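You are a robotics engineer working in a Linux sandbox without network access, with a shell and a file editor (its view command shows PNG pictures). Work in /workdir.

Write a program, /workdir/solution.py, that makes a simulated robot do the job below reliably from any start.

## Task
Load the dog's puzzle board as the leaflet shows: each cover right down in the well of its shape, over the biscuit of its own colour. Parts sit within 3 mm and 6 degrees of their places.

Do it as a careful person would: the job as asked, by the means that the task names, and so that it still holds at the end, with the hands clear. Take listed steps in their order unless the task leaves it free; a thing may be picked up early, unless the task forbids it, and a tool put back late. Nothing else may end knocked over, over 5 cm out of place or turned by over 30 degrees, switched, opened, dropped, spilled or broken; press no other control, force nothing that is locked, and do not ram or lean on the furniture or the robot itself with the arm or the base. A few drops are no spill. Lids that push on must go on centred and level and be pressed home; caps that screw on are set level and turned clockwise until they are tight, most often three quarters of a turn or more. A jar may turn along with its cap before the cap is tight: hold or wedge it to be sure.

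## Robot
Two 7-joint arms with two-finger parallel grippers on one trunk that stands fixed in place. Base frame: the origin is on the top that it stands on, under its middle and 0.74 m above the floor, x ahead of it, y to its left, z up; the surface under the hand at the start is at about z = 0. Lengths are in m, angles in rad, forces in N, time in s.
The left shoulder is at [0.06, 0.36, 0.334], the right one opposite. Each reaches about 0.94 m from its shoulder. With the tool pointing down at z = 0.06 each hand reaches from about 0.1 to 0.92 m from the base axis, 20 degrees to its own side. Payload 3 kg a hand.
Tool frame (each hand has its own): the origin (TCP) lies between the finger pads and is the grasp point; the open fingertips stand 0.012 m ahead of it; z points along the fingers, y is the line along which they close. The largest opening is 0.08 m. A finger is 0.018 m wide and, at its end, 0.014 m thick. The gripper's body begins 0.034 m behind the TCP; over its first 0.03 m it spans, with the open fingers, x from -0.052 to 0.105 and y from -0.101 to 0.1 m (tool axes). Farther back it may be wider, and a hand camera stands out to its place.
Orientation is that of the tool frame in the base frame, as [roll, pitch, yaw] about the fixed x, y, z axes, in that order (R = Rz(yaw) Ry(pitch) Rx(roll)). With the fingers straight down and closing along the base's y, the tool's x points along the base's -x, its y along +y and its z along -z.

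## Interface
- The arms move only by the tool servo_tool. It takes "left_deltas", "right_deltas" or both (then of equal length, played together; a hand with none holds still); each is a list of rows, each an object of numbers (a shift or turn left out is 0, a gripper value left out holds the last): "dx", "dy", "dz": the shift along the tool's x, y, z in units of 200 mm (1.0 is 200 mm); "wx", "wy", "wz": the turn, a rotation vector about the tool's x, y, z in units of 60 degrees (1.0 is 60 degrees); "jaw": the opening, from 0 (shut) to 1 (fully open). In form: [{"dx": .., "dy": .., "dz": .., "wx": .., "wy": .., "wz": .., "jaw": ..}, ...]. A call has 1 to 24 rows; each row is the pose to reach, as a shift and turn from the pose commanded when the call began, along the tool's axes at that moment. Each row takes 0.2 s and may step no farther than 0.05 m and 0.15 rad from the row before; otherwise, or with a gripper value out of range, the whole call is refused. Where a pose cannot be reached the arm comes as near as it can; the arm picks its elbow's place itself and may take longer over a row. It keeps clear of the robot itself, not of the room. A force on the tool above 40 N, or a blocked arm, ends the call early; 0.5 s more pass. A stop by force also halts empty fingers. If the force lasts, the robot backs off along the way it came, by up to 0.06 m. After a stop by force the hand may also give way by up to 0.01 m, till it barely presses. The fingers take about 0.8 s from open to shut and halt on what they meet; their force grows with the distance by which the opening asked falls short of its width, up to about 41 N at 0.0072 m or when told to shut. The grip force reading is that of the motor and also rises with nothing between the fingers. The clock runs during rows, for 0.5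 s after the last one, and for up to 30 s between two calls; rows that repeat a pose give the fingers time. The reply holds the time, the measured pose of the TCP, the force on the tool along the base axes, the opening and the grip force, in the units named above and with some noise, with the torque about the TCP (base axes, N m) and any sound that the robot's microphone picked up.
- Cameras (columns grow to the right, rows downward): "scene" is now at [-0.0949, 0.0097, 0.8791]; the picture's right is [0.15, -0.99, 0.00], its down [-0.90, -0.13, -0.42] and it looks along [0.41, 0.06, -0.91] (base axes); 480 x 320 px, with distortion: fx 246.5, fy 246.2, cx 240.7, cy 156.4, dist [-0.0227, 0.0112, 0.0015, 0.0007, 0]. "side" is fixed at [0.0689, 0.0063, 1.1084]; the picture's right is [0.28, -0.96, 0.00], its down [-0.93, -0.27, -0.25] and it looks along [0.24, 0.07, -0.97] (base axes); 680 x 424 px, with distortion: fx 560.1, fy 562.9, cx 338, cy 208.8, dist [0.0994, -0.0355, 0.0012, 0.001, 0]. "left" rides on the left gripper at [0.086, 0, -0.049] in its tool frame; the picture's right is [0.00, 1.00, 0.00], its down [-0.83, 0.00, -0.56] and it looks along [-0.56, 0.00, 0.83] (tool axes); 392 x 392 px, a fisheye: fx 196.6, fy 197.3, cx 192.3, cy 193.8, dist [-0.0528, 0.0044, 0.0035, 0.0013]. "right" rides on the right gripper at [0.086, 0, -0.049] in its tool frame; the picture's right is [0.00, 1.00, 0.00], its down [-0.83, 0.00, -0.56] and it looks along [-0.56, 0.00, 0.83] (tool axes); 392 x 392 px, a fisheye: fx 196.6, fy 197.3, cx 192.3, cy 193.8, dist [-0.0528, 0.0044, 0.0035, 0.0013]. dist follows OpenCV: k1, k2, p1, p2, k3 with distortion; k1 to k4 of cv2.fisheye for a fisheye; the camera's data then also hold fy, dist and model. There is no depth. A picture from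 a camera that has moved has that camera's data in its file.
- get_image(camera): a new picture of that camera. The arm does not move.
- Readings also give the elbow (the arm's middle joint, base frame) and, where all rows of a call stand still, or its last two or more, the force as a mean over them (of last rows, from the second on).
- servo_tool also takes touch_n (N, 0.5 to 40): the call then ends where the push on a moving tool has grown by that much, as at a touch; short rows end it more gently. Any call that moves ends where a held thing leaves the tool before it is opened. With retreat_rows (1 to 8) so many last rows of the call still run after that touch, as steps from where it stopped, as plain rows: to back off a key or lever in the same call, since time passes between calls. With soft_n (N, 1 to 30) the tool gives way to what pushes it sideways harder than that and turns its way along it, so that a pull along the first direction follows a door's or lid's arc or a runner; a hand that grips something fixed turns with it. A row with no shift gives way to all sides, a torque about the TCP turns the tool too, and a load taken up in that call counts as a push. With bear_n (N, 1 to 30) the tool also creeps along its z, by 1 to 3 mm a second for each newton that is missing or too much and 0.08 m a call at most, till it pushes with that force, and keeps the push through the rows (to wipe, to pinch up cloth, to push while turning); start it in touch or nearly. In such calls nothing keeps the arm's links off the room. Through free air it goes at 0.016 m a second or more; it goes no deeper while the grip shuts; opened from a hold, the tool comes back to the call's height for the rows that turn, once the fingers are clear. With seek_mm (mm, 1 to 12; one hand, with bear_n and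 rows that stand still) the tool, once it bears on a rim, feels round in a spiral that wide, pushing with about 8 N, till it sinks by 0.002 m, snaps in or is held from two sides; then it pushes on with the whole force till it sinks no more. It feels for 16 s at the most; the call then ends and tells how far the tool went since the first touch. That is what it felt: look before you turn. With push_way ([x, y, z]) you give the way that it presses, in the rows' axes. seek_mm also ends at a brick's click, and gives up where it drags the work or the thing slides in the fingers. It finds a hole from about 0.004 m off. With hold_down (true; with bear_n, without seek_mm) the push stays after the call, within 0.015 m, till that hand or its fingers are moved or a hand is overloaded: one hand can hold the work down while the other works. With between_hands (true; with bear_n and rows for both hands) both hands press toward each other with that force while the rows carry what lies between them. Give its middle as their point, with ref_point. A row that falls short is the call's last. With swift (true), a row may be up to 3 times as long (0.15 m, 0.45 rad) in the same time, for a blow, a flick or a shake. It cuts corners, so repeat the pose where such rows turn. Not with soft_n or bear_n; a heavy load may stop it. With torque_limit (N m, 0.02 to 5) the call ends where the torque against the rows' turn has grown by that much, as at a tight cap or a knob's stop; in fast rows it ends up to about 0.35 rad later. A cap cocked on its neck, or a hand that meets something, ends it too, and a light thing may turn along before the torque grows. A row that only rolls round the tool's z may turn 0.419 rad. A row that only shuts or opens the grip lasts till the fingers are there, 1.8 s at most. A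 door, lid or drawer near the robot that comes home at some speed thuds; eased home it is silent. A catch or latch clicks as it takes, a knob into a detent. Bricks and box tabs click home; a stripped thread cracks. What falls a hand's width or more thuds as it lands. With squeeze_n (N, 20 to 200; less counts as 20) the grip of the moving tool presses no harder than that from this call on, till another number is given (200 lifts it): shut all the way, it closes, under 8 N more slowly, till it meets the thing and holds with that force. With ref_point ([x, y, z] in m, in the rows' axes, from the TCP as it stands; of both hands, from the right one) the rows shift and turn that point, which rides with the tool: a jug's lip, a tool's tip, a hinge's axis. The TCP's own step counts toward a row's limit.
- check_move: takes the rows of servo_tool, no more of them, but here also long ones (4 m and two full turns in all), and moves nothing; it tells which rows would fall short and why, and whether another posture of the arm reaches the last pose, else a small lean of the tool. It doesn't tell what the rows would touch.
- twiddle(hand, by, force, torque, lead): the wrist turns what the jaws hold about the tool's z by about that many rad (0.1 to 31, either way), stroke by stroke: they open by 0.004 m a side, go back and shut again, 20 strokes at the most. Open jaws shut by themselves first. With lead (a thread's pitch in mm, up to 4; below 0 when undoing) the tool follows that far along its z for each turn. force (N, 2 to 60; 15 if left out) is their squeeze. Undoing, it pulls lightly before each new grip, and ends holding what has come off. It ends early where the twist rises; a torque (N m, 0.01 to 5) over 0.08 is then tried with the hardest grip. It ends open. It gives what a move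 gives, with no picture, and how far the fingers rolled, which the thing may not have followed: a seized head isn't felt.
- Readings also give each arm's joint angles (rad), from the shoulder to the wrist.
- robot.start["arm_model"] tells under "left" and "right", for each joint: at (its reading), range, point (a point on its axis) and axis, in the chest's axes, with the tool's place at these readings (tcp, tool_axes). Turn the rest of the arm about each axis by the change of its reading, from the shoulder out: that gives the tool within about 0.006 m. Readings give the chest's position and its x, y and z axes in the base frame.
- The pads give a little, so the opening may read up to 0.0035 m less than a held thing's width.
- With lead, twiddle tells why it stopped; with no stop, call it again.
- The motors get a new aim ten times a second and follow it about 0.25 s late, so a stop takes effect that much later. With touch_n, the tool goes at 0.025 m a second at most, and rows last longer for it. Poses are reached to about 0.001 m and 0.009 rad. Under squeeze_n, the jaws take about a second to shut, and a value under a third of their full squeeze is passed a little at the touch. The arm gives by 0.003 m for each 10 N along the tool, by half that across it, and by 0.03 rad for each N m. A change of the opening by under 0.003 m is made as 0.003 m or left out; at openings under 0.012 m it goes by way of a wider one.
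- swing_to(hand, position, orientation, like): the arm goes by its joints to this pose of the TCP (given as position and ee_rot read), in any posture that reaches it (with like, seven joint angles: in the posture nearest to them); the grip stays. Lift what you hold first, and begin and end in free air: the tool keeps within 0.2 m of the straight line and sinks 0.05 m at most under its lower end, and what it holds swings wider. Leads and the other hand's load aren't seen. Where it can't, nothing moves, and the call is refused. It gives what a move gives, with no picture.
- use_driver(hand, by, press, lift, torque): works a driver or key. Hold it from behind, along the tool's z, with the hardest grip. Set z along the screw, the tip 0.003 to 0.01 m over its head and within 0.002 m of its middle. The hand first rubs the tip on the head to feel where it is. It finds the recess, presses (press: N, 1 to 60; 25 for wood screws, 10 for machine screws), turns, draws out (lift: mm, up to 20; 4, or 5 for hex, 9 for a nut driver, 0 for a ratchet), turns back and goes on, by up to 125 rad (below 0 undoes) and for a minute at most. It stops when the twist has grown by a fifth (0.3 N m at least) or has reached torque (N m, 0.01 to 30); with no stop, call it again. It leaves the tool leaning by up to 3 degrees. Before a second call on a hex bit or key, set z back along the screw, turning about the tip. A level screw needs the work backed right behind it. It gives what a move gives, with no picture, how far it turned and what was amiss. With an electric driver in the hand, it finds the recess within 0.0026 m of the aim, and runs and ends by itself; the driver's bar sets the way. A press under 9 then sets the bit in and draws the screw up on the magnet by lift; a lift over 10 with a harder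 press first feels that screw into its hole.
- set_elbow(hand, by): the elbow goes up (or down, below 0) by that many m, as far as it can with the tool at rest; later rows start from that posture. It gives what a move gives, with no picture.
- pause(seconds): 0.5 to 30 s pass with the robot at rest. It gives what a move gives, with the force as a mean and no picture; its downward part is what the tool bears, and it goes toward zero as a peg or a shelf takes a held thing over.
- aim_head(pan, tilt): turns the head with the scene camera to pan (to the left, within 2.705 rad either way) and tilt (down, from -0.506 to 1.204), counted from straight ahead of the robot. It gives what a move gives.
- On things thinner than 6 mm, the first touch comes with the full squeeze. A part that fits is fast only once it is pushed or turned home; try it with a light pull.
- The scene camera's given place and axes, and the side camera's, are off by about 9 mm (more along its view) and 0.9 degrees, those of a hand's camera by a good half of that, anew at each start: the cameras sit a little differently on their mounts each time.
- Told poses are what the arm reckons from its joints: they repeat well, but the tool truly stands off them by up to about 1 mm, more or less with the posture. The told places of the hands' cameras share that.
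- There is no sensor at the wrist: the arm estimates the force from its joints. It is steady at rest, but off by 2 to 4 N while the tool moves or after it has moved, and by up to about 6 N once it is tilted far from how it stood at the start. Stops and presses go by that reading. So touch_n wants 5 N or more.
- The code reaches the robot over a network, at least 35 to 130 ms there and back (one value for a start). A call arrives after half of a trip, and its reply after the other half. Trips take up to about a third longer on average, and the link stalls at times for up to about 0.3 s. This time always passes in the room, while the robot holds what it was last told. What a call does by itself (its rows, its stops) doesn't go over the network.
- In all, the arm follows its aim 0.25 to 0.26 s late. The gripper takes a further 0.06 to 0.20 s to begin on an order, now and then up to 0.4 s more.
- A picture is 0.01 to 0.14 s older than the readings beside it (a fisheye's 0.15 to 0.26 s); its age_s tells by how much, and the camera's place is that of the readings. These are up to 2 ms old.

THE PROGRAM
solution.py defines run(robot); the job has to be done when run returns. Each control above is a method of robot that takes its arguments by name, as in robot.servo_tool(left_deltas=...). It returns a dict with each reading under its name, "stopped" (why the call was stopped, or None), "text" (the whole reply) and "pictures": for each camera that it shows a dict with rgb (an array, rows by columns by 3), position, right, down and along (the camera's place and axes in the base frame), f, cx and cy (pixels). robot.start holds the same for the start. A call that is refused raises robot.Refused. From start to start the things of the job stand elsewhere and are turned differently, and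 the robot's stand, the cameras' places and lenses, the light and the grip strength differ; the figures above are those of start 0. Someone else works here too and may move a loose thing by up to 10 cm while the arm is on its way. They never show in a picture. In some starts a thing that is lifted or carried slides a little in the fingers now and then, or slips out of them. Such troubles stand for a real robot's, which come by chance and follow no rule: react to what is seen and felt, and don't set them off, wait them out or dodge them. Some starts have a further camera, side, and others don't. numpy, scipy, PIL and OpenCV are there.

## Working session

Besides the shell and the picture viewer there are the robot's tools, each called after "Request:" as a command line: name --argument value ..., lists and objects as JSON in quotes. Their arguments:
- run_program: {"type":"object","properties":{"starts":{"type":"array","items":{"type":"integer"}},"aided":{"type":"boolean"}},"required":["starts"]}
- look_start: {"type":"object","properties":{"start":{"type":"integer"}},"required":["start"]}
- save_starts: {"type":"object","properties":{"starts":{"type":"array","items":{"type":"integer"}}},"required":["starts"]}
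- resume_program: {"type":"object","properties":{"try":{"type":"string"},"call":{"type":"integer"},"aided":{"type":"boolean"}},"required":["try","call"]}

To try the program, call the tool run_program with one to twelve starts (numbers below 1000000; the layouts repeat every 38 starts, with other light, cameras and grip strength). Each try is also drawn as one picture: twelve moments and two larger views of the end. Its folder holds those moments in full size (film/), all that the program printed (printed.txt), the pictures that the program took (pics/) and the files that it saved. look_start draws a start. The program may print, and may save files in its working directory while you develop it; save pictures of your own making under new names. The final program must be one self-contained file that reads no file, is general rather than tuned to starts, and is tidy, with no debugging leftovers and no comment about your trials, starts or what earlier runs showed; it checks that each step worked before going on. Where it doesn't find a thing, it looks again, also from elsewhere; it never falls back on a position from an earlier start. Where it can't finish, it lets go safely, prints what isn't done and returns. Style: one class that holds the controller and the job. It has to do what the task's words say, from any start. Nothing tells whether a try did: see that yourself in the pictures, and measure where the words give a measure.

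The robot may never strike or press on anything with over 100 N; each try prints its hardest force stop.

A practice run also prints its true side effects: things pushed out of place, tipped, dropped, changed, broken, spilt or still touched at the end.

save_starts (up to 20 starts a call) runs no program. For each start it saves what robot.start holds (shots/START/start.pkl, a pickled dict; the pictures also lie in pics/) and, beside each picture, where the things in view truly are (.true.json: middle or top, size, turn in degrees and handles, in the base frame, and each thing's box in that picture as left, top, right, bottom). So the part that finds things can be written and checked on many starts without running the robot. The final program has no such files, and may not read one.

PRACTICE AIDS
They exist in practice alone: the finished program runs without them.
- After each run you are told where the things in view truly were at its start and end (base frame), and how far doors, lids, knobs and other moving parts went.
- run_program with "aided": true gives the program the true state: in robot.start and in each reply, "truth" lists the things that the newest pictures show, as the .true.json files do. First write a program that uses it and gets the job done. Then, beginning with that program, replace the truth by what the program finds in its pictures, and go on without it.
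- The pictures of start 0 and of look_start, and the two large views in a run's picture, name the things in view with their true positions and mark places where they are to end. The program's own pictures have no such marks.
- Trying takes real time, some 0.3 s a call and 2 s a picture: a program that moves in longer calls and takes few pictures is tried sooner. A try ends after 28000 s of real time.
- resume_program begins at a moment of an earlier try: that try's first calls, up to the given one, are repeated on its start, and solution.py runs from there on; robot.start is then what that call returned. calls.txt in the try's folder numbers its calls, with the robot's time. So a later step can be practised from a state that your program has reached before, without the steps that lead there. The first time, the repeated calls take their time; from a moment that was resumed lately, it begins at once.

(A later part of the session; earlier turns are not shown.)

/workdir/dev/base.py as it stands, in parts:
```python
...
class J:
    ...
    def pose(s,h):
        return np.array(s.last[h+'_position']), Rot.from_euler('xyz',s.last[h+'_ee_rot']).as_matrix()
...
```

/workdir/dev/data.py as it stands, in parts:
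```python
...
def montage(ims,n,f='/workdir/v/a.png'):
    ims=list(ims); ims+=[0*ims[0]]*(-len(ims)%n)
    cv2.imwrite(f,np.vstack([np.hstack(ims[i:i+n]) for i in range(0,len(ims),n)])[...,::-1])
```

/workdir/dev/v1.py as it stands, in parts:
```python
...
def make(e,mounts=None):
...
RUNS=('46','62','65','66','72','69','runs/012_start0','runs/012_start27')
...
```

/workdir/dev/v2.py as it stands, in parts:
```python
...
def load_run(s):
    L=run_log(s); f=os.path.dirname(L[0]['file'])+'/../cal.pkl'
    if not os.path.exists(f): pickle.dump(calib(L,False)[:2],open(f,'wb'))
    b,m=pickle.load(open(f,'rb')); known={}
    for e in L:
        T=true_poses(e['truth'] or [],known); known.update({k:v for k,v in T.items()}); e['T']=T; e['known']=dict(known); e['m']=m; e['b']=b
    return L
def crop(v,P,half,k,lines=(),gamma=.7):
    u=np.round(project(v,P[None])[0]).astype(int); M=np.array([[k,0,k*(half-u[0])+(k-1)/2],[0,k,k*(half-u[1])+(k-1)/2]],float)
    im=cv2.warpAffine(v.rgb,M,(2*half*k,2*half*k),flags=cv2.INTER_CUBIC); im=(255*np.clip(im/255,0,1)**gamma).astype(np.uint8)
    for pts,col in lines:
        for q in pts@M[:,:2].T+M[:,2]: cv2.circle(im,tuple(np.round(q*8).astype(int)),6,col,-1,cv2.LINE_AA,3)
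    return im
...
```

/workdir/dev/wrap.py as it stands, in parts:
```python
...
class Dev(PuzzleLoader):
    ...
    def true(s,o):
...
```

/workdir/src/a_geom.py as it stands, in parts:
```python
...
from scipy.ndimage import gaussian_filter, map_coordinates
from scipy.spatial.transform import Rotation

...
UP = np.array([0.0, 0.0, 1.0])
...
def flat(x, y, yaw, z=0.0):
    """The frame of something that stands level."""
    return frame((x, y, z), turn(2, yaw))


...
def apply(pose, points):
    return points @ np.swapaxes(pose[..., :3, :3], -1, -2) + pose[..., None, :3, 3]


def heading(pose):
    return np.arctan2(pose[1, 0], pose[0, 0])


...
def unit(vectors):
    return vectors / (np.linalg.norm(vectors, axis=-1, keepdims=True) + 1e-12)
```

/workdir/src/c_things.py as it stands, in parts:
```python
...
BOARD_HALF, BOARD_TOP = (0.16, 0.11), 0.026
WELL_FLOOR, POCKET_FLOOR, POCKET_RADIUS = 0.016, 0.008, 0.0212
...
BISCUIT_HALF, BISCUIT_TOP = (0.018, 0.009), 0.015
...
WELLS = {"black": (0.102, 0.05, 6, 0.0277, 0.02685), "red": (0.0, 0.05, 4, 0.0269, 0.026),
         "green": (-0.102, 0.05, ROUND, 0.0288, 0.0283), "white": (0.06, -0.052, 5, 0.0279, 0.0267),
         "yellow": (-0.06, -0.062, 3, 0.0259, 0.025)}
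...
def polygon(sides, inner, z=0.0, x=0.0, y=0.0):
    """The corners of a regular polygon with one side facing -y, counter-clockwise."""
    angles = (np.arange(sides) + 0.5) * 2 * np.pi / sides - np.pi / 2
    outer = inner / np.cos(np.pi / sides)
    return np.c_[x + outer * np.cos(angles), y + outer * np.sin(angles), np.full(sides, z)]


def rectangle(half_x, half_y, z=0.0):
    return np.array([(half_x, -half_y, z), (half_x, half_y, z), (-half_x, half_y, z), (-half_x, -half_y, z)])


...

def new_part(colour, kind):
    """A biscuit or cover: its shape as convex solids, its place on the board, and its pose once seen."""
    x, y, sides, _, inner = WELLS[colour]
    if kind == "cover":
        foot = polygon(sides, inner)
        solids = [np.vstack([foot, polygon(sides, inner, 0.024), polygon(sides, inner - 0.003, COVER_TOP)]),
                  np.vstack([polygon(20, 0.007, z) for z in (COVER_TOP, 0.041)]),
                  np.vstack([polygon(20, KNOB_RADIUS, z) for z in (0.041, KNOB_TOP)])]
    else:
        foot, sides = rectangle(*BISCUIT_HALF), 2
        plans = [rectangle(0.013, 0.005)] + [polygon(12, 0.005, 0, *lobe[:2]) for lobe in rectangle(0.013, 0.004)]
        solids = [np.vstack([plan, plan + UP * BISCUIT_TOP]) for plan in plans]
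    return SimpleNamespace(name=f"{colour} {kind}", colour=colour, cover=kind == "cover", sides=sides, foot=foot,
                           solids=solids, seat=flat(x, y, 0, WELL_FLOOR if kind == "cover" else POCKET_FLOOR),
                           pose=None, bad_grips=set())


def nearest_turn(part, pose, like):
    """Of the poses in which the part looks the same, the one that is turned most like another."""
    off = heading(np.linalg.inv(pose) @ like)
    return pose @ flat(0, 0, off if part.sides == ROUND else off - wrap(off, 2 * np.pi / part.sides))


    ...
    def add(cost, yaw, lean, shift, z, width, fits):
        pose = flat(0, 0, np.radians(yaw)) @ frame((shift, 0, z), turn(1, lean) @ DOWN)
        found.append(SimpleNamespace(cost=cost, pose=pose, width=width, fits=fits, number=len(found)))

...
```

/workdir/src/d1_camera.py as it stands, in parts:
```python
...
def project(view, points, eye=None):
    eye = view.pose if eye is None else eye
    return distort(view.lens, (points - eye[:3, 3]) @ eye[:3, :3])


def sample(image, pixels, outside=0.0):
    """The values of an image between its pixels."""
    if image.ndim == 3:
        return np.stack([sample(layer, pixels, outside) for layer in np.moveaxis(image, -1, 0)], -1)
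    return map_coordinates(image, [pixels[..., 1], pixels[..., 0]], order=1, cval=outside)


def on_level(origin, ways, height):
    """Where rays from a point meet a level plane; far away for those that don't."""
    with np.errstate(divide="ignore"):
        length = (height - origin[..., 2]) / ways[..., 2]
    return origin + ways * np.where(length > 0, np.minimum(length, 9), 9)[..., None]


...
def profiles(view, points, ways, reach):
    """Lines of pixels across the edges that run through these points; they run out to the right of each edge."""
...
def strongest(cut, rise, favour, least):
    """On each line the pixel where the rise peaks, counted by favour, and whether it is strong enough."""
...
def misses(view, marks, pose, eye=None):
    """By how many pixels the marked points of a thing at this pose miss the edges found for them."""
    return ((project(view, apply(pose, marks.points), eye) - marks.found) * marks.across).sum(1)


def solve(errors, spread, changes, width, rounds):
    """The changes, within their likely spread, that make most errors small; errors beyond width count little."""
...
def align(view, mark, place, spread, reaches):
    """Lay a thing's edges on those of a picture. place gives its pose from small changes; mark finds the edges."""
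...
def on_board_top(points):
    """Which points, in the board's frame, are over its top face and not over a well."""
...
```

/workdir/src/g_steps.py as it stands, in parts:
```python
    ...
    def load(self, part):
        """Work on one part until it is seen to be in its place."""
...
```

View /workdir/v/a.png

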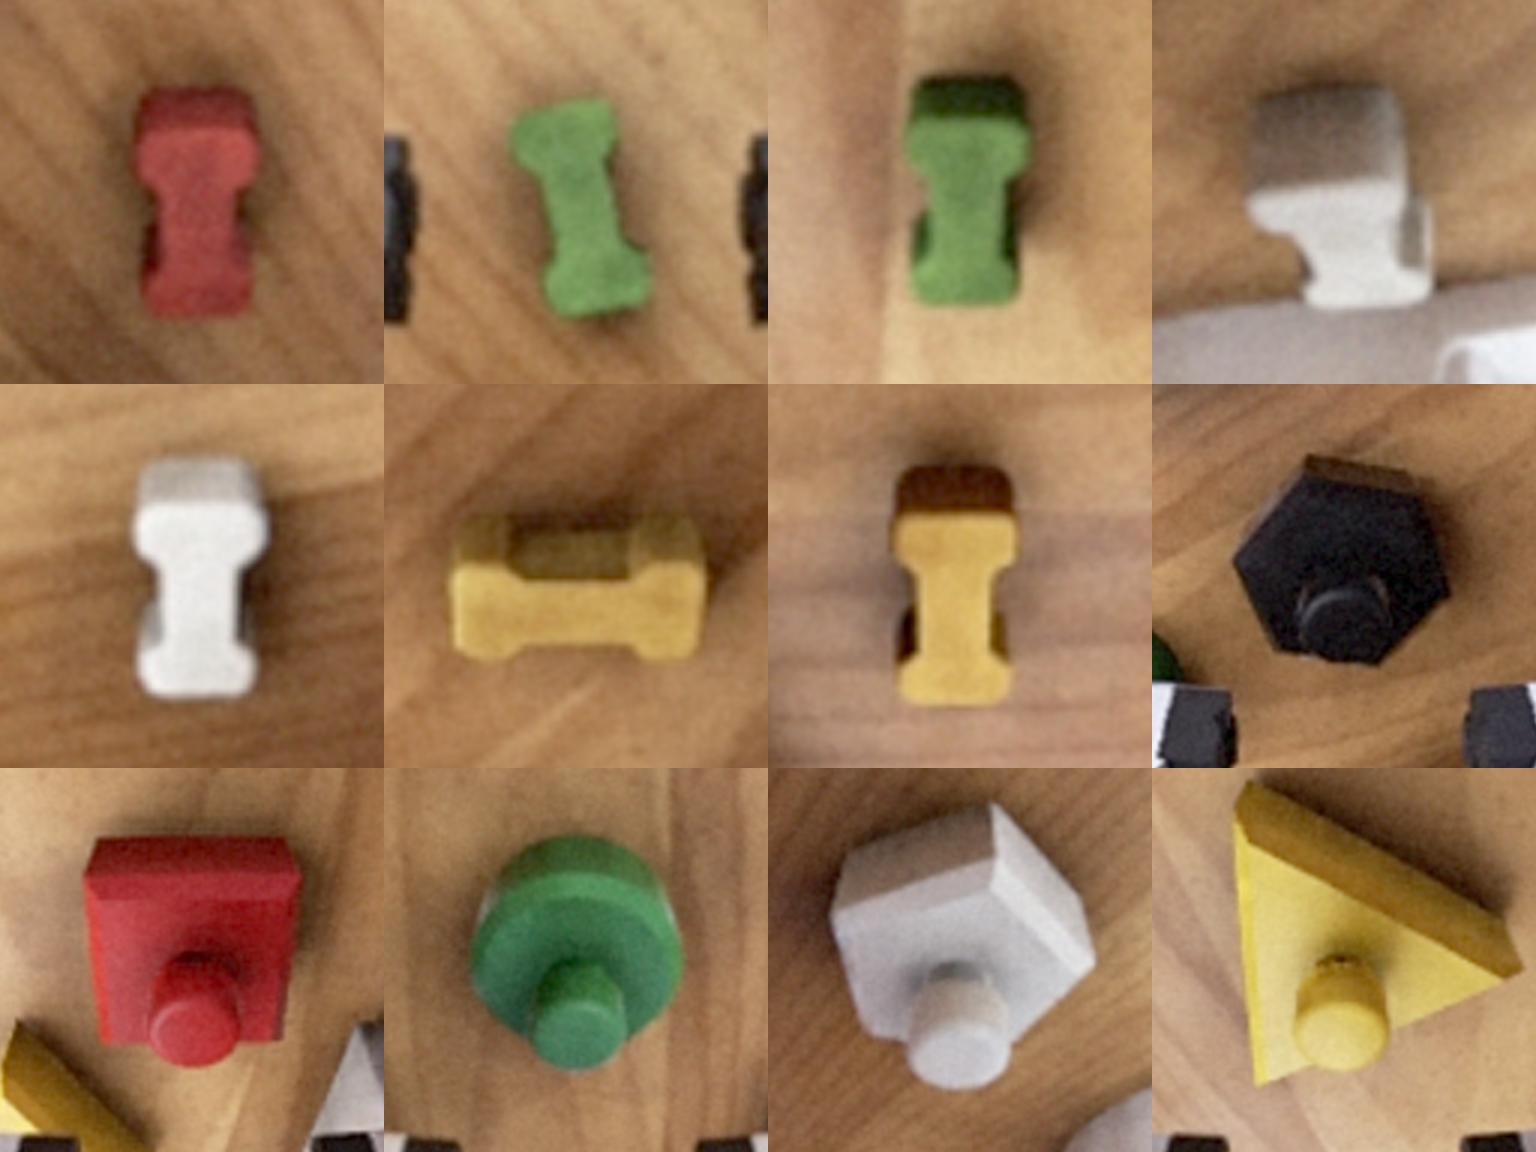

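```bash
cd /workdir; export OMP_NUM_THREADS=1; sed -i 's/^from scipy.spatial.transform import Rotation/from scipy.spatial import ConvexHull\nfrom scipy.spatial.transform import Rotation/' src/a_geom.py
python - <<'E'
s=open('src/c_things.py').read()
a=s.index("def new_part"); b=s.index("def nearest_turn")
s=s[:a]+'''def edge_points(corners):
    """The planes of a convex solid, and rows of: a point on an edge, its direction, the two faces' normals."""
    hull, rows = ConvexHull(corners), []
    normals = hull.equations[:, :3]
    for face, k in np.ndindex(hull.neighbors.shape):
        other = hull.neighbors[face, k]
        if other > face and normals[face] @ normals[other] < 0.9999:
            start, end = corners[np.delete(hull.simplices[face], k)]
            count = max(1, int(np.linalg.norm(end - start) / 0.0012))
            rows += [(start + (end - start) * (step + 0.5) / count, unit(end - start), normals[face], normals[other])
                     for step in range(count)]
    return np.unique(hull.equations.round(6), axis=0), np.array(rows)


def new_part(colour, kind, D=(0.02, 0.028, 0.8, 0.007, 0.043, 0.011, 0.0535, 0.0095, 0.055, 0), B=(0.018, 0.009, 0.0075, 0.0058, 0.002, 0.003, 0.015)):
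    """A biscuit or cover: its shape as convex solids, its place on the board, and its pose once seen."""
    x, y, sides, _, inner = WELLS[colour]
    if kind == "cover":
        inner += D[9]
        foot = polygon(sides, inner)
        solids = [np.vstack([foot, polygon(sides, inner, D[0]), polygon(sides, inner * D[2], D[1])]),
                  np.vstack([polygon(20, D[3], z) for z in (D[1], D[4])]),
                  np.vstack([polygon(20, D[5], D[4]), polygon(20, D[5], D[6]), polygon(20, D[7], D[8])])]
    else:
        foot, sides = rectangle(*BISCUIT_HALF), 2
        end = np.array([(x, side * y, 0) for side in (1, -1) for x, y in
                        ((B[2], B[3]), (B[2] + B[5], B[1]), (B[0] - B[4], B[1]), (B[0], B[1] - B[4]))])
        solids = [np.vstack([plan, plan + UP * B[6]]) for plan in (rectangle(B[2], B[3]), end, -end)]
    return SimpleNamespace(name=f"{colour} {kind}", colour=colour, cover=kind == "cover", sides=sides, foot=foot,
                           solids=solids, shape=[edge_points(solid) for solid in solids], pose=None, bad_grips=set(),
                           seat=flat(x, y, 0, WELL_FLOOR if kind == "cover" else POCKET_FLOOR))


'''+s[b:]
open('src/c_things.py','w').write(s)
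E
cat > src/d2_parts.py <<'E'
# ---------------------------------------------------------------- seeing the parts

def seen_edges(part, eye):
    """The points on a part's outline and creases that show from a place in its frame, and their directions."""
    found = []
    for index, (_, rows) in enumerate(part.shape):
        points, _, one, other = np.moveaxis(rows, 1, 0)
        facing = [((eye - points) * normals).sum(1) > 0 for normals in (one, other)]
        outline = facing[0] != facing[1]
        keep = outline | (facing[0] & ((one * other).sum(1) < 0.85))
        points, ways, outward, outline = points[keep], rows[keep, 1], (one + other)[keep], outline[keep]
        keep = np.ones(len(points), bool)
        for planes, _ in part.shape[:index] + part.shape[index + 1:]:
            rate = (eye - points) @ planes[:, :3].T + 1e-12
            crossing = (0.0003 - points @ planes[:, :3].T - planes[:, 3]) / rate
            keep &= np.where(rate < 0, crossing, 0).max(1).clip(0) > np.where(rate > 0, crossing, 1).min(1)
        ways = ways * np.sign((np.cross(ways, eye - points) * outward).sum(1))[:, None]
        found.append((points[keep], ways[keep], outline[keep]))
    return [np.concatenate(pieces) for pieces in zip(*found)]


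def behind_board(view, board, points):
    """Which points the board hides."""
    eye, points = (np.linalg.inv(board) @ view.pose)[:3, 3], apply(np.linalg.inv(board), points)
    return (points[:, 2] < BOARD_TOP) & on_board_top(on_level(points, eye - points, BOARD_TOP))


def part_marks(view, part, board, pose, reach):
    """Points on a part's edges, where the picture has them, and the way across each edge."""
    points, ways, outline = seen_edges(part, (np.linalg.inv(pose) @ view.pose)[:3, 3])
    world = apply(pose, points)
    cut = profiles(view, world, ways @ pose[:3, :3].T, reach)
    distance = np.linalg.norm(world - view.pose[:3, 3], axis=1)
    middle = len(cut.steps) // 2
    open_to_view = sample(view.cluttered, cut.lines[:, middle - 3:middle + 4]).min(1) > distance
    open_to_view &= ~behind_board(view, board, world - UP * 0.0005)
    change = np.linalg.norm(np.gradient(cut.colours, axis=1), axis=-1)
    found, strong = strongest(cut, change, np.sqrt(change / (cut.colours.mean((1, 2))[:, None] + 15)), 0.15)
    keep = strong & open_to_view
    return SimpleNamespace(points=points[keep], found=found[keep], across=cut.across[keep], sought=open_to_view.sum())


E
cat > dev/v3.py <<'E'
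exec(open('/workdir/dev/v2.py').read().split("if __name__")[0])
np.set_printoptions(precision=2,suppress=True,linewidth=170)
items=[]
for s in RUNS:
    for e in load_run(s):
        if e['tag'][1]=='inspect' and e['focus'] in e['T'] and e['T'][e['focus']][2,3]<.003:
            v=make(e,e['m']); items.append([v,e['focus'],e['T'][e['focus']],e['b']])
D=np.array((0.02, 0.028, 0.8, 0.007, 0.043, 0.011, 0.0535, 0.0095, 0.055, 0)); B=np.array((0.018, 0.009, 0.0075, 0.0058, 0.002, 0.003, 0.015))
def bary(part,pts):
    V=np.vstack(part.solids); E=[]; o=0
    for S in part.solids:
        h=ConvexHull(S); E+=[(o+t[i],o+t[(i+1)%3]) for t in h.simplices for i in range(3)]; o+=len(S)
    E=np.array(E); a=V[E[:,0]]; w=V[E[:,1]]-a; t=np.clip(((pts[:,None]-a)*w).sum(-1)/(w*w).sum(-1),0,1); k=np.linalg.norm(a+t[...,None]*w-pts[:,None],axis=-1).argmin(1)
    return E[k],t[np.arange(len(k)),k]
def fitdims(sel,X,kind,cols,reaches,sd):
    for reach in reaches:
        mk=lambda c,X:new_part(c,kind,**{'D' if kind=='cover' else 'B':X})
        P={c:mk(c,X) for c in cols}; dV={c:[np.vstack(mk(c,X+.01*st).solids)-np.vstack(P[c].solids) for st in np.diag(sd)] for c in cols}
        H=np.eye(len(X))*3; g=np.zeros(len(X)); R=[]
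        for it in sel:
            v,n,T,b=it; p=P[n.split()[0]]
            f=align(v,partial(part_marks,v,p,b),lambda x:T@flat(*x),(.002,.002,.03),(min(reach,3),)); it[2]=f.pose; m=part_marks(v,p,b,f.pose,reach); r=misses(v,m,f.pose); R.append(r)
            E,t=bary(p,m.points); J=[]
            for d in dV[p.colour]: J.append((misses(v,SimpleNamespace(points=m.points+d[E[:,0]]*(1-t)[:,None]+d[E[:,1]]*t[:,None],found=m.found,across=m.across),f.pose)-r)/.01)
            K=np.array([(misses(v,m,f.pose@flat(*st*.01))-r)/.01 for st in np.diag((.002,.002,.03))]); A=np.vstack([J,K]); w=.3/(max(.4,reach/4)**2+r*r); N=A*w@A.T; y=A*w@r; n_=len(X)
            Ki=np.linalg.inv(N[n_:,n_:]+np.eye(3)); H+=N[:n_,:n_]-N[:n_,n_:]@Ki@N[n_:,:n_]; g+=y[:n_]-N[:n_,n_:]@Ki@y[n_:]
        X=X-sd*np.linalg.solve(H,g)
    print(kind,cols,len(sel),np.median(abs(np.concatenate(R))).round(2),X*1000); return X,P
ims=[]
for c in WELLS:
    sel=[i for i in items if i[1]==c+' cover']; X,P=fitdims(sel,D,'cover',[c],(5,5,4,4,3,3,3,2,2,2,2,2),np.array([.002,.002,.05,.001,.002,.001,.001,.001,.001,.0005]))
    for v,n,T,b in sel[3:5]:
        pts=seen_edges(P[c],(np.linalg.inv(T)@v.pose)[:3,3])[0]; ims.append(cv2.resize(crop(v,T[:3,3]+UP*.025,64,4,[(project(v,apply(T,pts)),(0,255,255))]),(384,384),interpolation=cv2.INTER_AREA))
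for c in list(WELLS)+[None]:
    sel=[i for i in items if i[1].endswith((c or '')+' biscuit')]; X,P=fitdims(sel,B,'biscuit',[c] if c else list(WELLS),(3,3,2,2,2,2),np.full(7,.001))
for v,n,T,b in sel[8:10]:
    pts=seen_edges(P['red'],(np.linalg.inv(T)@v.pose)[:3,3])[0]; ims.append(crop(v,T[:3,3]+UP*.007,32,6,[(project(v,apply(T,pts)),(0,255,255))]))
montage(ims,4)
E
python dev/v3.py
```

```text
Traceback (most recent call last):
  File "/workdir/dev/v3.py", line 1, in <module>
    exec(open('/workdir/dev/v2.py').read().split("if __name__")[0])
    ~~~~^^^^^^^^^^^^^^^^^^^^^^^^^^^^^^^^^^^^^^^^^^^^^^^^^^^^^^^^^^^
  File "<string>", line 1
    exec(open('/workdir/dev/v1.py').read().split("
                                                 ^
SyntaxError: unterminated string literal (detected at line 1)
```

View /workdir/v/a.png

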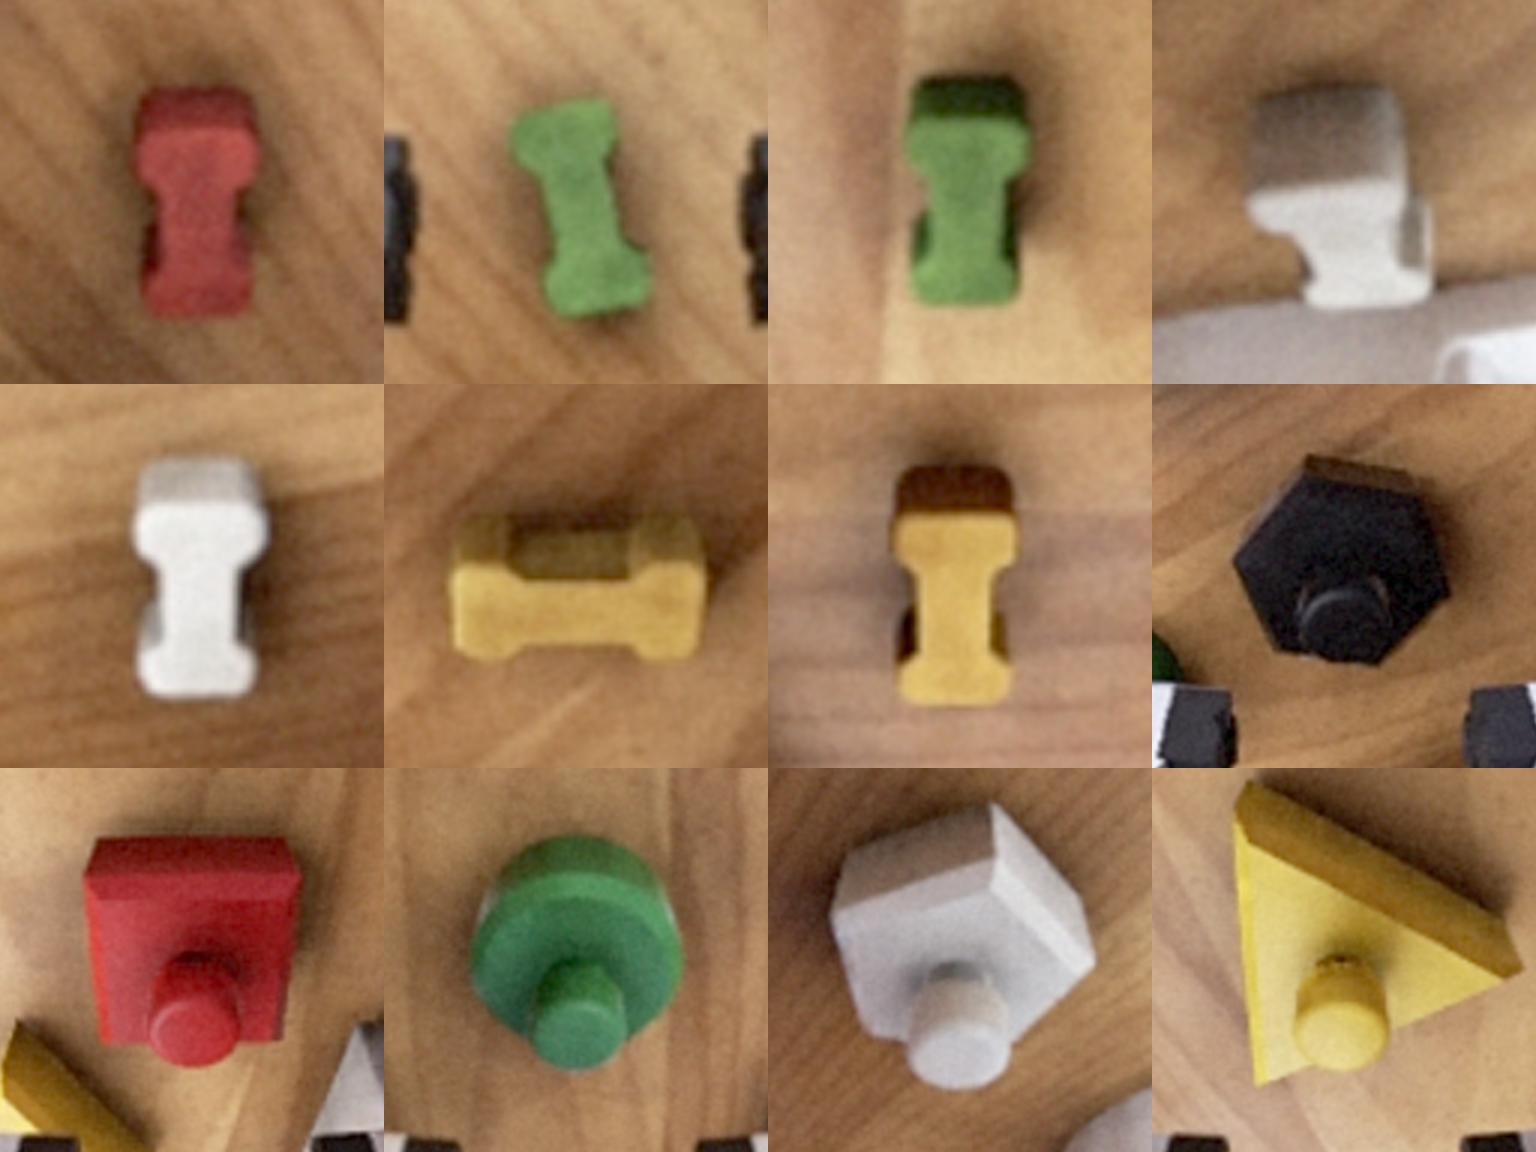

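```bash
cd /workdir; export OMP_NUM_THREADS=1; sed -i "s/.split(\"if __name__\")\[0\])/.rsplit(\"\\\\nif __name__\",1)[0])/" dev/v2.py dev/v3.py; head -1 dev/v2.py dev/v3.py; rm v/a.png; python dev/v3.py
```

```text
==> dev/v2.py <==
exec(open('/workdir/dev/v1.py').read().rsplit("\nif __name__",1)[0])

==> dev/v3.py <==
exec(open('/workdir/dev/v2.py').read().rsplit("\nif __name__",1)[0])
cover ['black'] 8 0.31 [ 25.76  31.54 861.06   7.06  39.87  11.03  52.31  10.15  53.58   0.41]
cover ['red'] 10 0.22 [ 25.9   31.18 845.74   7.21  39.06  10.27  53.55   9.93  53.86   0.38]
cover ['green'] 8 0.36 [ 25.98  31.72 862.65   7.29  39.23  10.25  53.94   9.74  54.47   0.01]
cover ['white'] 8 0.22 [ 25.77  31.36 849.71   7.18  40.01  11.11  51.24  10.7   53.05   1.02]
cover ['yellow'] 8 0.26 [ 25.59  31.11 844.65   7.04  39.62  10.78  52.97   9.78  54.13   0.58]
biscuit ['black'] 16 0.41 [17.55  8.79  7.32  5.39  0.69  3.1  14.15]
biscuit ['red'] 10 0.35 [17.68  8.88  7.09  5.4   0.67  3.49 13.66]
biscuit ['green'] 18 0.37 [17.78  8.84  7.21  5.43  1.34  3.18 13.76]
biscuit ['white'] 19 0.36 [17.82  8.91  7.04  5.54  1.4   2.86 12.91]
biscuit ['yellow'] 17 0.36 [17.67  8.72  7.22  5.49  1.49  2.91 14.06]
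biscuit ['black', 'red', 'green', 'white', 'yellow'] 80 0.38 [17.72  8.82  7.23  5.45  1.16  2.93 13.72]
```

View /workdir/v/a.png

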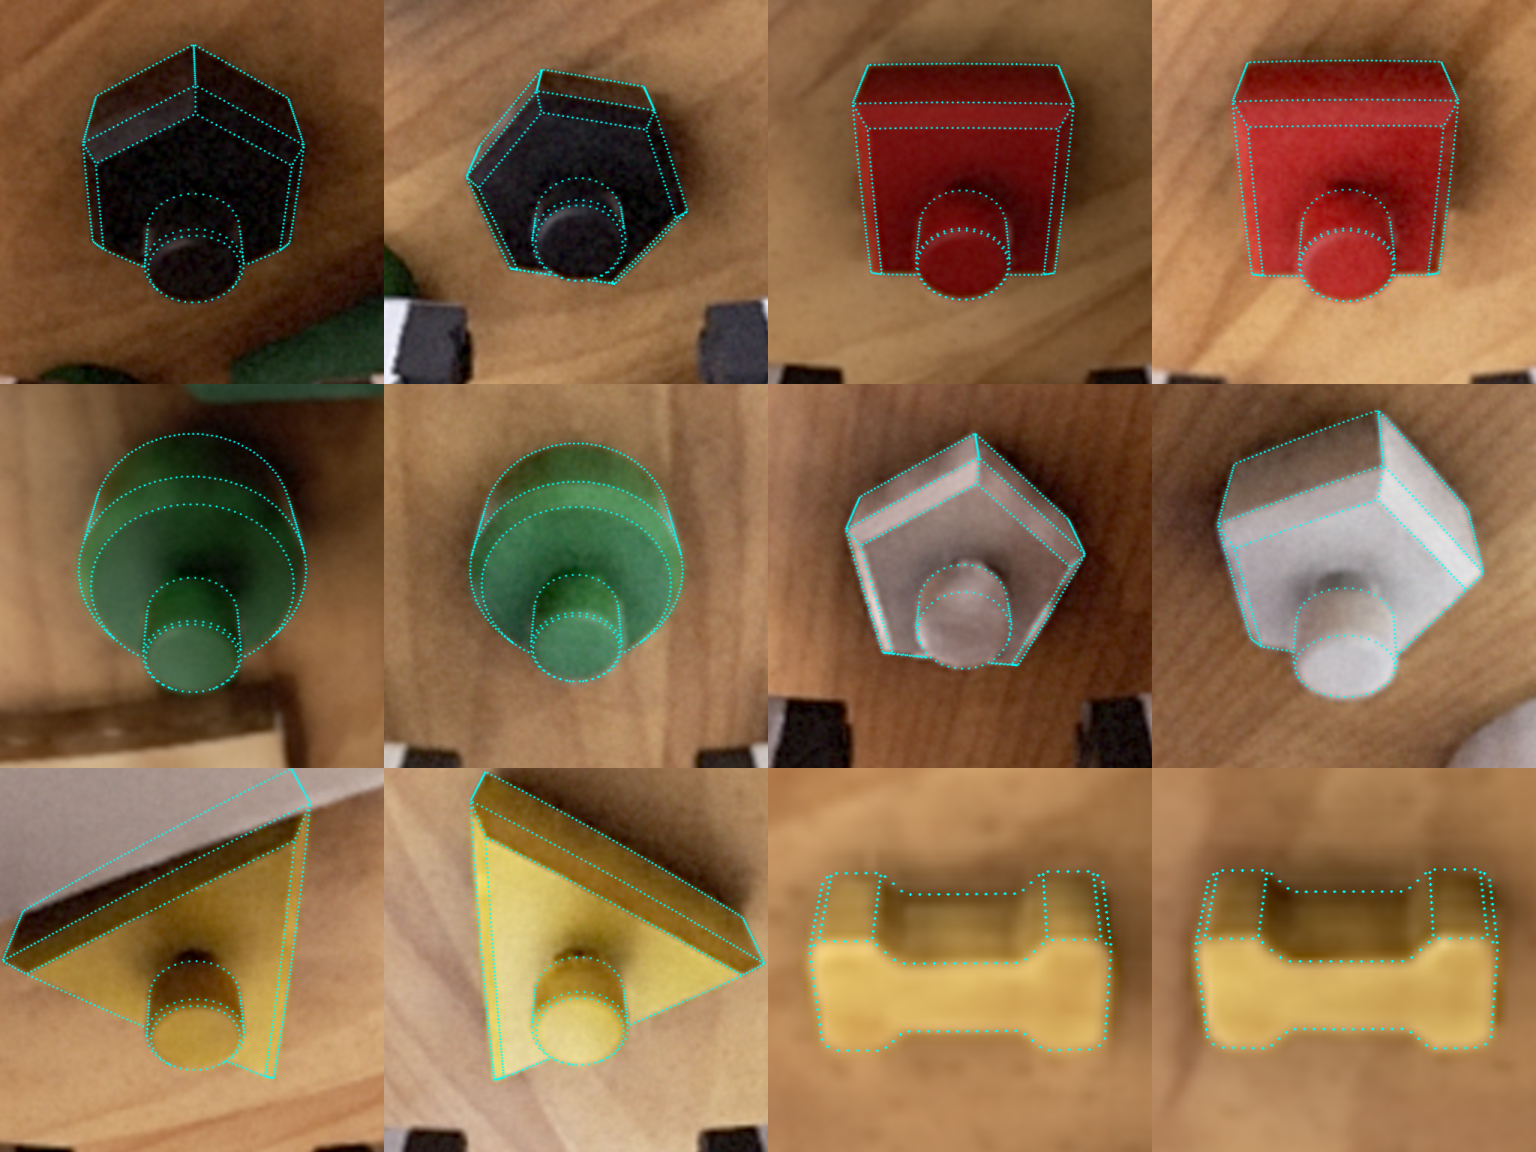

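```bash
cd /workdir; export OMP_NUM_THREADS=1; python - <<'E'
s=open('src/c_things.py').read()
s=s.replace("np.vstack([foot, polygon(sides, inner, D[0]), polygon(sides, inner * D[2], D[1])])","np.vstack([polygon(sides, inner, D[10]), polygon(sides, inner, D[0]), polygon(sides, inner - D[2], D[1])])").replace("D=(0.02, 0.028, 0.8, 0.007, 0.043, 0.011, 0.0535, 0.0095, 0.055, 0)","D=(0.026, 0.032, 0.004, 0.007, 0.041, 0.011, 0.0535, 0.0095, 0.055, 0, 0)").replace("0.002, 0.003, 0.015))","0.002, 0.003, 0.015, 0))").replace("np.vstack([plan, plan + UP * B[6]])","np.vstack([plan + UP * B[7], plan + UP * B[6]])")
open('src/c_things.py','w').write(s)
s=open('dev/v3.py').read()
s=s.replace("D=np.array((0.02, 0.028, 0.8, 0.007, 0.043, 0.011, 0.0535, 0.0095, 0.055, 0))","D=np.array((0.026, 0.032, 0.004, 0.007, 0.041, 0.011, 0.0535, 0.0095, 0.055, 0,0))").replace("0.002, 0.003, 0.015))","0.002, 0.003, 0.015,0))").replace("np.full(7,.001)","np.full(8,.001)").replace("[.002,.002,.05,.001,.002,.001,.001,.001,.001,.0005]","[.001]*11")
s=s.replace("e['T'][e['focus']],e['b']])","e['T'][e['focus']],e['b'],e['T'][e['focus']]])").replace("v,n,T,b=it; p","v,n,_,b,T=it; p").replace("for v,n,T,b in sel","for v,n,T,b,_ in sel").replace("(5,5,4,4,3,3,3,2,2,2,2,2)","(3,3,2,2,2,2,2,2)")
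s=s.replace("(min(reach,3),))","(3,2))").replace("            Ki=np.linalg.inv(N[n_:,n_:]+np.eye(3))","            off=np.linalg.inv(T)@f.pose; O.append(np.r_[1000*(np.linalg.inv(v.tool)[:3,:3]@(f.pose-T)[:3,3]),np.degrees(heading(off))]); pw=np.array([300,300,1]); y[n_:]+=pw*np.r_[off[:2,3],heading(off)]/(.002,.002,.03)\n            Ki=np.linalg.inv(N[n_:,n_:]+np.diag(pw))").replace("R=[]\n","R=[]; O=[]\n").replace(",X*1000); return",",X*1000,'off',np.mean(O,0),np.std(O,0)); return")
open('dev/v3.py','w').write(s)
E
python dev/v3.py; python - <<'E'
import json,glob
T={}
for f in glob.glob('/workdir/shots/*/pics/*.true.json'):
    for t in json.load(open(f))['things']: T.setdefault(t['name'],set()).add(tuple(t['size']))
print(T)
E
```

```text
cover ['black'] 8 0.31 [27.53 33.31  3.75  7.   42.01 11.08 53.3   9.93 55.13  0.04  2.29] off [ 0.04 -0.17  0.01  0.08] [0.92 0.41 0.03 0.49]
cover ['red'] 10 0.22 [27.76 32.96  4.01  7.   41.35 10.44 54.49  9.67 55.43 -0.02  2.23] off [-0.01  0.06 -0.    0.14] [0.35 0.41 0.   0.2 ]
cover ['green'] 8 0.35 [27.95 33.49  3.82  7.   41.07 10.13 55.32  9.6  55.91 -0.42  2.42] off [-0.05 -0.06 -0.06  0.05] [0.49 0.46 0.16 0.42]
cover ['white'] 8 0.2 [28.46 33.79  4.15  7.   42.32 10.86 53.89 10.16 55.48  0.45  3.35] off [-0.01  0.28 -0.04 -0.06] [0.37 0.8  0.08 0.42]
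cover ['yellow'] 8 0.25 [28.59 33.97  3.87  7.   42.32 10.59 54.68  9.56 56.4  -0.01  3.7 ] off [ 0.01  0.18  0.01 -0.16] [0.54 0.72 0.03 0.48]
biscuit ['black'] 16 0.39 [17.08  8.66  7.38  5.24  0.88  3.01 15.58  1.81] off [-0.08 -0.04 -0.19 -0.1 ] [0.77 0.53 0.44 0.38]
biscuit ['red'] 10 0.36 [17.48  8.77  7.11  5.32  0.65  3.27 15.05  1.48] off [-0.01 -0.09  0.   -0.36] [0.74 0.58 0.01 0.38]
biscuit ['green'] 18 0.4 [17.26  8.69  6.98  5.35  0.97  3.53 14.68  0.78] off [-0.19  0.11 -0.22  0.01] [0.65 0.52 0.38 0.63]
biscuit ['white'] 19 0.34 [17.56  8.77  7.03  5.41  1.93  2.48 14.76  2.12] off [-0.13 -0.03 -0.13 -0.18] [0.84 0.64 0.26 0.51]
biscuit ['yellow'] 17 0.36 [17.43  8.64  7.03  5.42  1.58  3.14 15.15  1.56] off [-0.07 -0.37 -0.04  0.07] [0.94 0.56 0.11 0.33]
biscuit ['black', 'red', 'green', 'white', 'yellow'] 80 0.38 [17.35  8.72  7.1   5.36  1.36  2.98 15.    1.48] off [-0.12 -0.09 -0.13 -0.08] [0.84 0.58 0.36 0.5 ]
{'puzzle board': {(0.32, 0.22, 0.026)}, 'bone biscuit': {(0.036, 0.018, 0.015)}, 'round cover': {(0.057, 0.057, 0.055)}, 'square cover': {(0.052, 0.052, 0.055)}, 'six-sided cover': {(0.062, 0.054, 0.055)}, 'three-sided cover': {(0.087, 0.075, 0.055)}, 'five-sided cover': {(0.063, 0.06, 0.055)}, 'leaflet': {(0.42, 0.193, 0.265)}, 'dog toys carton': {(0.33, 0.2, 0.09)}, 'dog leads carton': {(0.33, 0.2, 0.09)}}
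```

```bash
cd /workdir; export OMP_NUM_THREADS=1; python - <<'E'
exec(open('/workdir/dev/v2.py').read().rsplit("\nif __name__",1)[0])
C=[]
for s in RUNS:
    for e in load_run(s):
        if e['cam']=='scene': continue
        c=e['pic']['position']; v=None
        for n,T in e['T'].items():
            if n.endswith('cover') and T[2,3]<.003 and not(e['held'] and e['held'][0]==n):
                d=c-T[:3,3]; 
                if d[2]<.075 and np.linalg.norm(d)<.17:
                    v=v or make(e,e['m']); u=project(v,T[None,:3,3])[0]
                    if v.depth[int(np.clip(u[1],0,391)),int(np.clip(u[0],0,391))]>8: C.append((np.linalg.norm(d),crop(v,T[:3,3]+UP*.025,64,3,gamma=.55)))
print(len(C)); montage([c[1] for c in sorted(C,key=lambda c:c[0])[:4]],4)
E
```

```text
2
```

View /workdir/v/a.png

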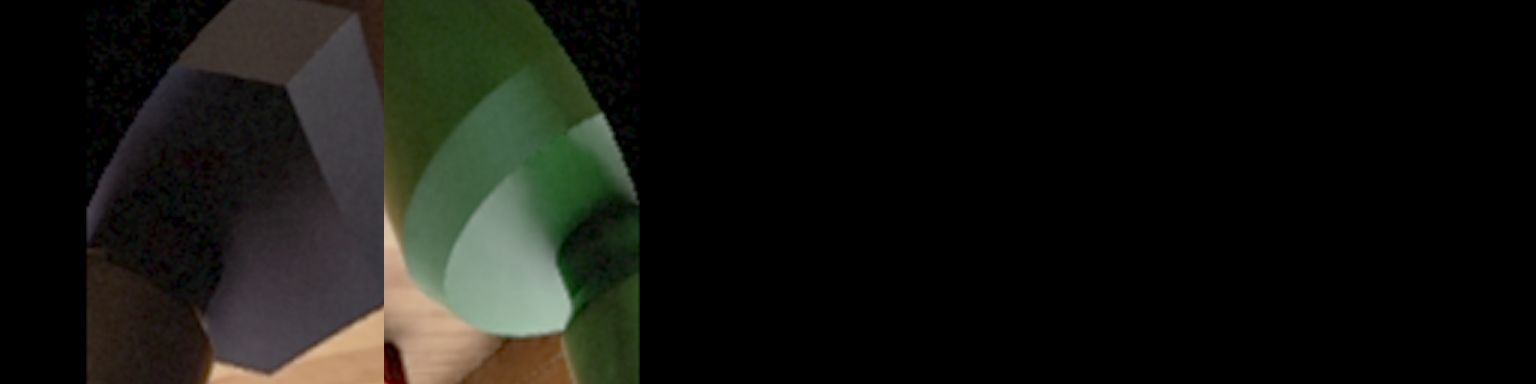

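```bash
cd /workdir; export OMP_NUM_THREADS=1; python - <<'E'
s=open('src/c_things.py').read()
s=s.replace("np.vstack([polygon(sides, inner, D[10]),","np.vstack([polygon(sides, inner - D[11]), polygon(sides, inner, D[10]),").replace("0.055, 0, 0), B","0.055, 0, 0.003, 0.001), B")
open('src/c_things.py','w').write(s)
s=open('dev/v3.py').read()
s=s.replace("""        if e['tag'][1]=='inspect' and e['focus'] in e['T'] and e['T'][e['focus']][2,3]<.003:
            v=make(e,e['m']); items.append([v,e['focus'],e['T'][e['focus']],e['b'],e['T'][e['focus']]])""","""        v=None
        for n,T in e['T'].items():
            if n.endswith('cover') and T[2,3]<.003 and np.linalg.norm(e['pic']['position']-T[:3,3])<.19:
                v=v or make(e,e['m']); u=project(v,T[None,:3,3]+UP*.02)[0]
                if np.linalg.norm(u-[192,170])<140: items.append([v,n,T,e['b'],T])""")
s=s.replace("D=np.array((0.026, 0.032, 0.004, 0.007, 0.041, 0.011, 0.0535, 0.0095, 0.055, 0,0))","D=np.array((0.028, 0.0335, 0.004, 0.007, 0.042, 0.0108, 0.054, 0.0097, 0.055, 0,0.003,.001))").replace("[.001]*11","[.001]*12")
s=s[:s.index("for c in list(WELLS)+[None]")]+"fitdims(items,D,'cover',list(WELLS),(3,3,2,2,2,2,2),np.full(12,.001))\n"
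open('dev/v3b.py','w').write(s)
E
python dev/v3b.py
```

```text
cover ['black'] 10 0.32 [27.77 33.54  3.79  7.   42.68 11.1  53.2   9.98 55.13 -0.02  2.69  0.81] off [ 0.02 -0.25  0.02  0.02] [0.96 0.48 0.03 0.52]
cover ['red'] 17 0.22 [28.14 33.33  3.98  7.   42.2  10.74 53.97  9.75 55.53 -0.06  3.11  1.08] off [-0.05 -0.11 -0.02  0.23] [0.45 0.54 0.11 0.23]
cover ['green'] 18 0.31 [27.95 33.32  3.97  6.96 42.42 10.97 53.94  9.66 55.87 -0.3   2.74  2.26] off [-0.17 -0.11  0.    0.08] [0.48 0.61 0.   0.42]
cover ['white'] 10 0.21 [28.41 33.74  4.14  7.77 42.31 10.87 53.42 10.26 55.36  0.45  3.7   1.29] off [ 0.01  0.25 -0.02 -0.07] [0.36 0.73 0.08 0.36]
cover ['yellow'] 9 0.26 [28.12 33.6   3.95  7.73 42.33 10.75 54.35  9.54 56.3   0.05  3.75  1.29] off [-0.06  0.22 -0.03 -0.2 ] [0.65 0.69 0.09 0.45]
cover ['black', 'red', 'green', 'white', 'yellow'] 64 0.32 [28.   33.38  3.99  7.61 42.22 10.82 54.01  9.83 55.59 -0.03  3.01  1.07] off [-0.07 -0.04 -0.01  0.03] [0.61 0.62 0.07 0.51]
```

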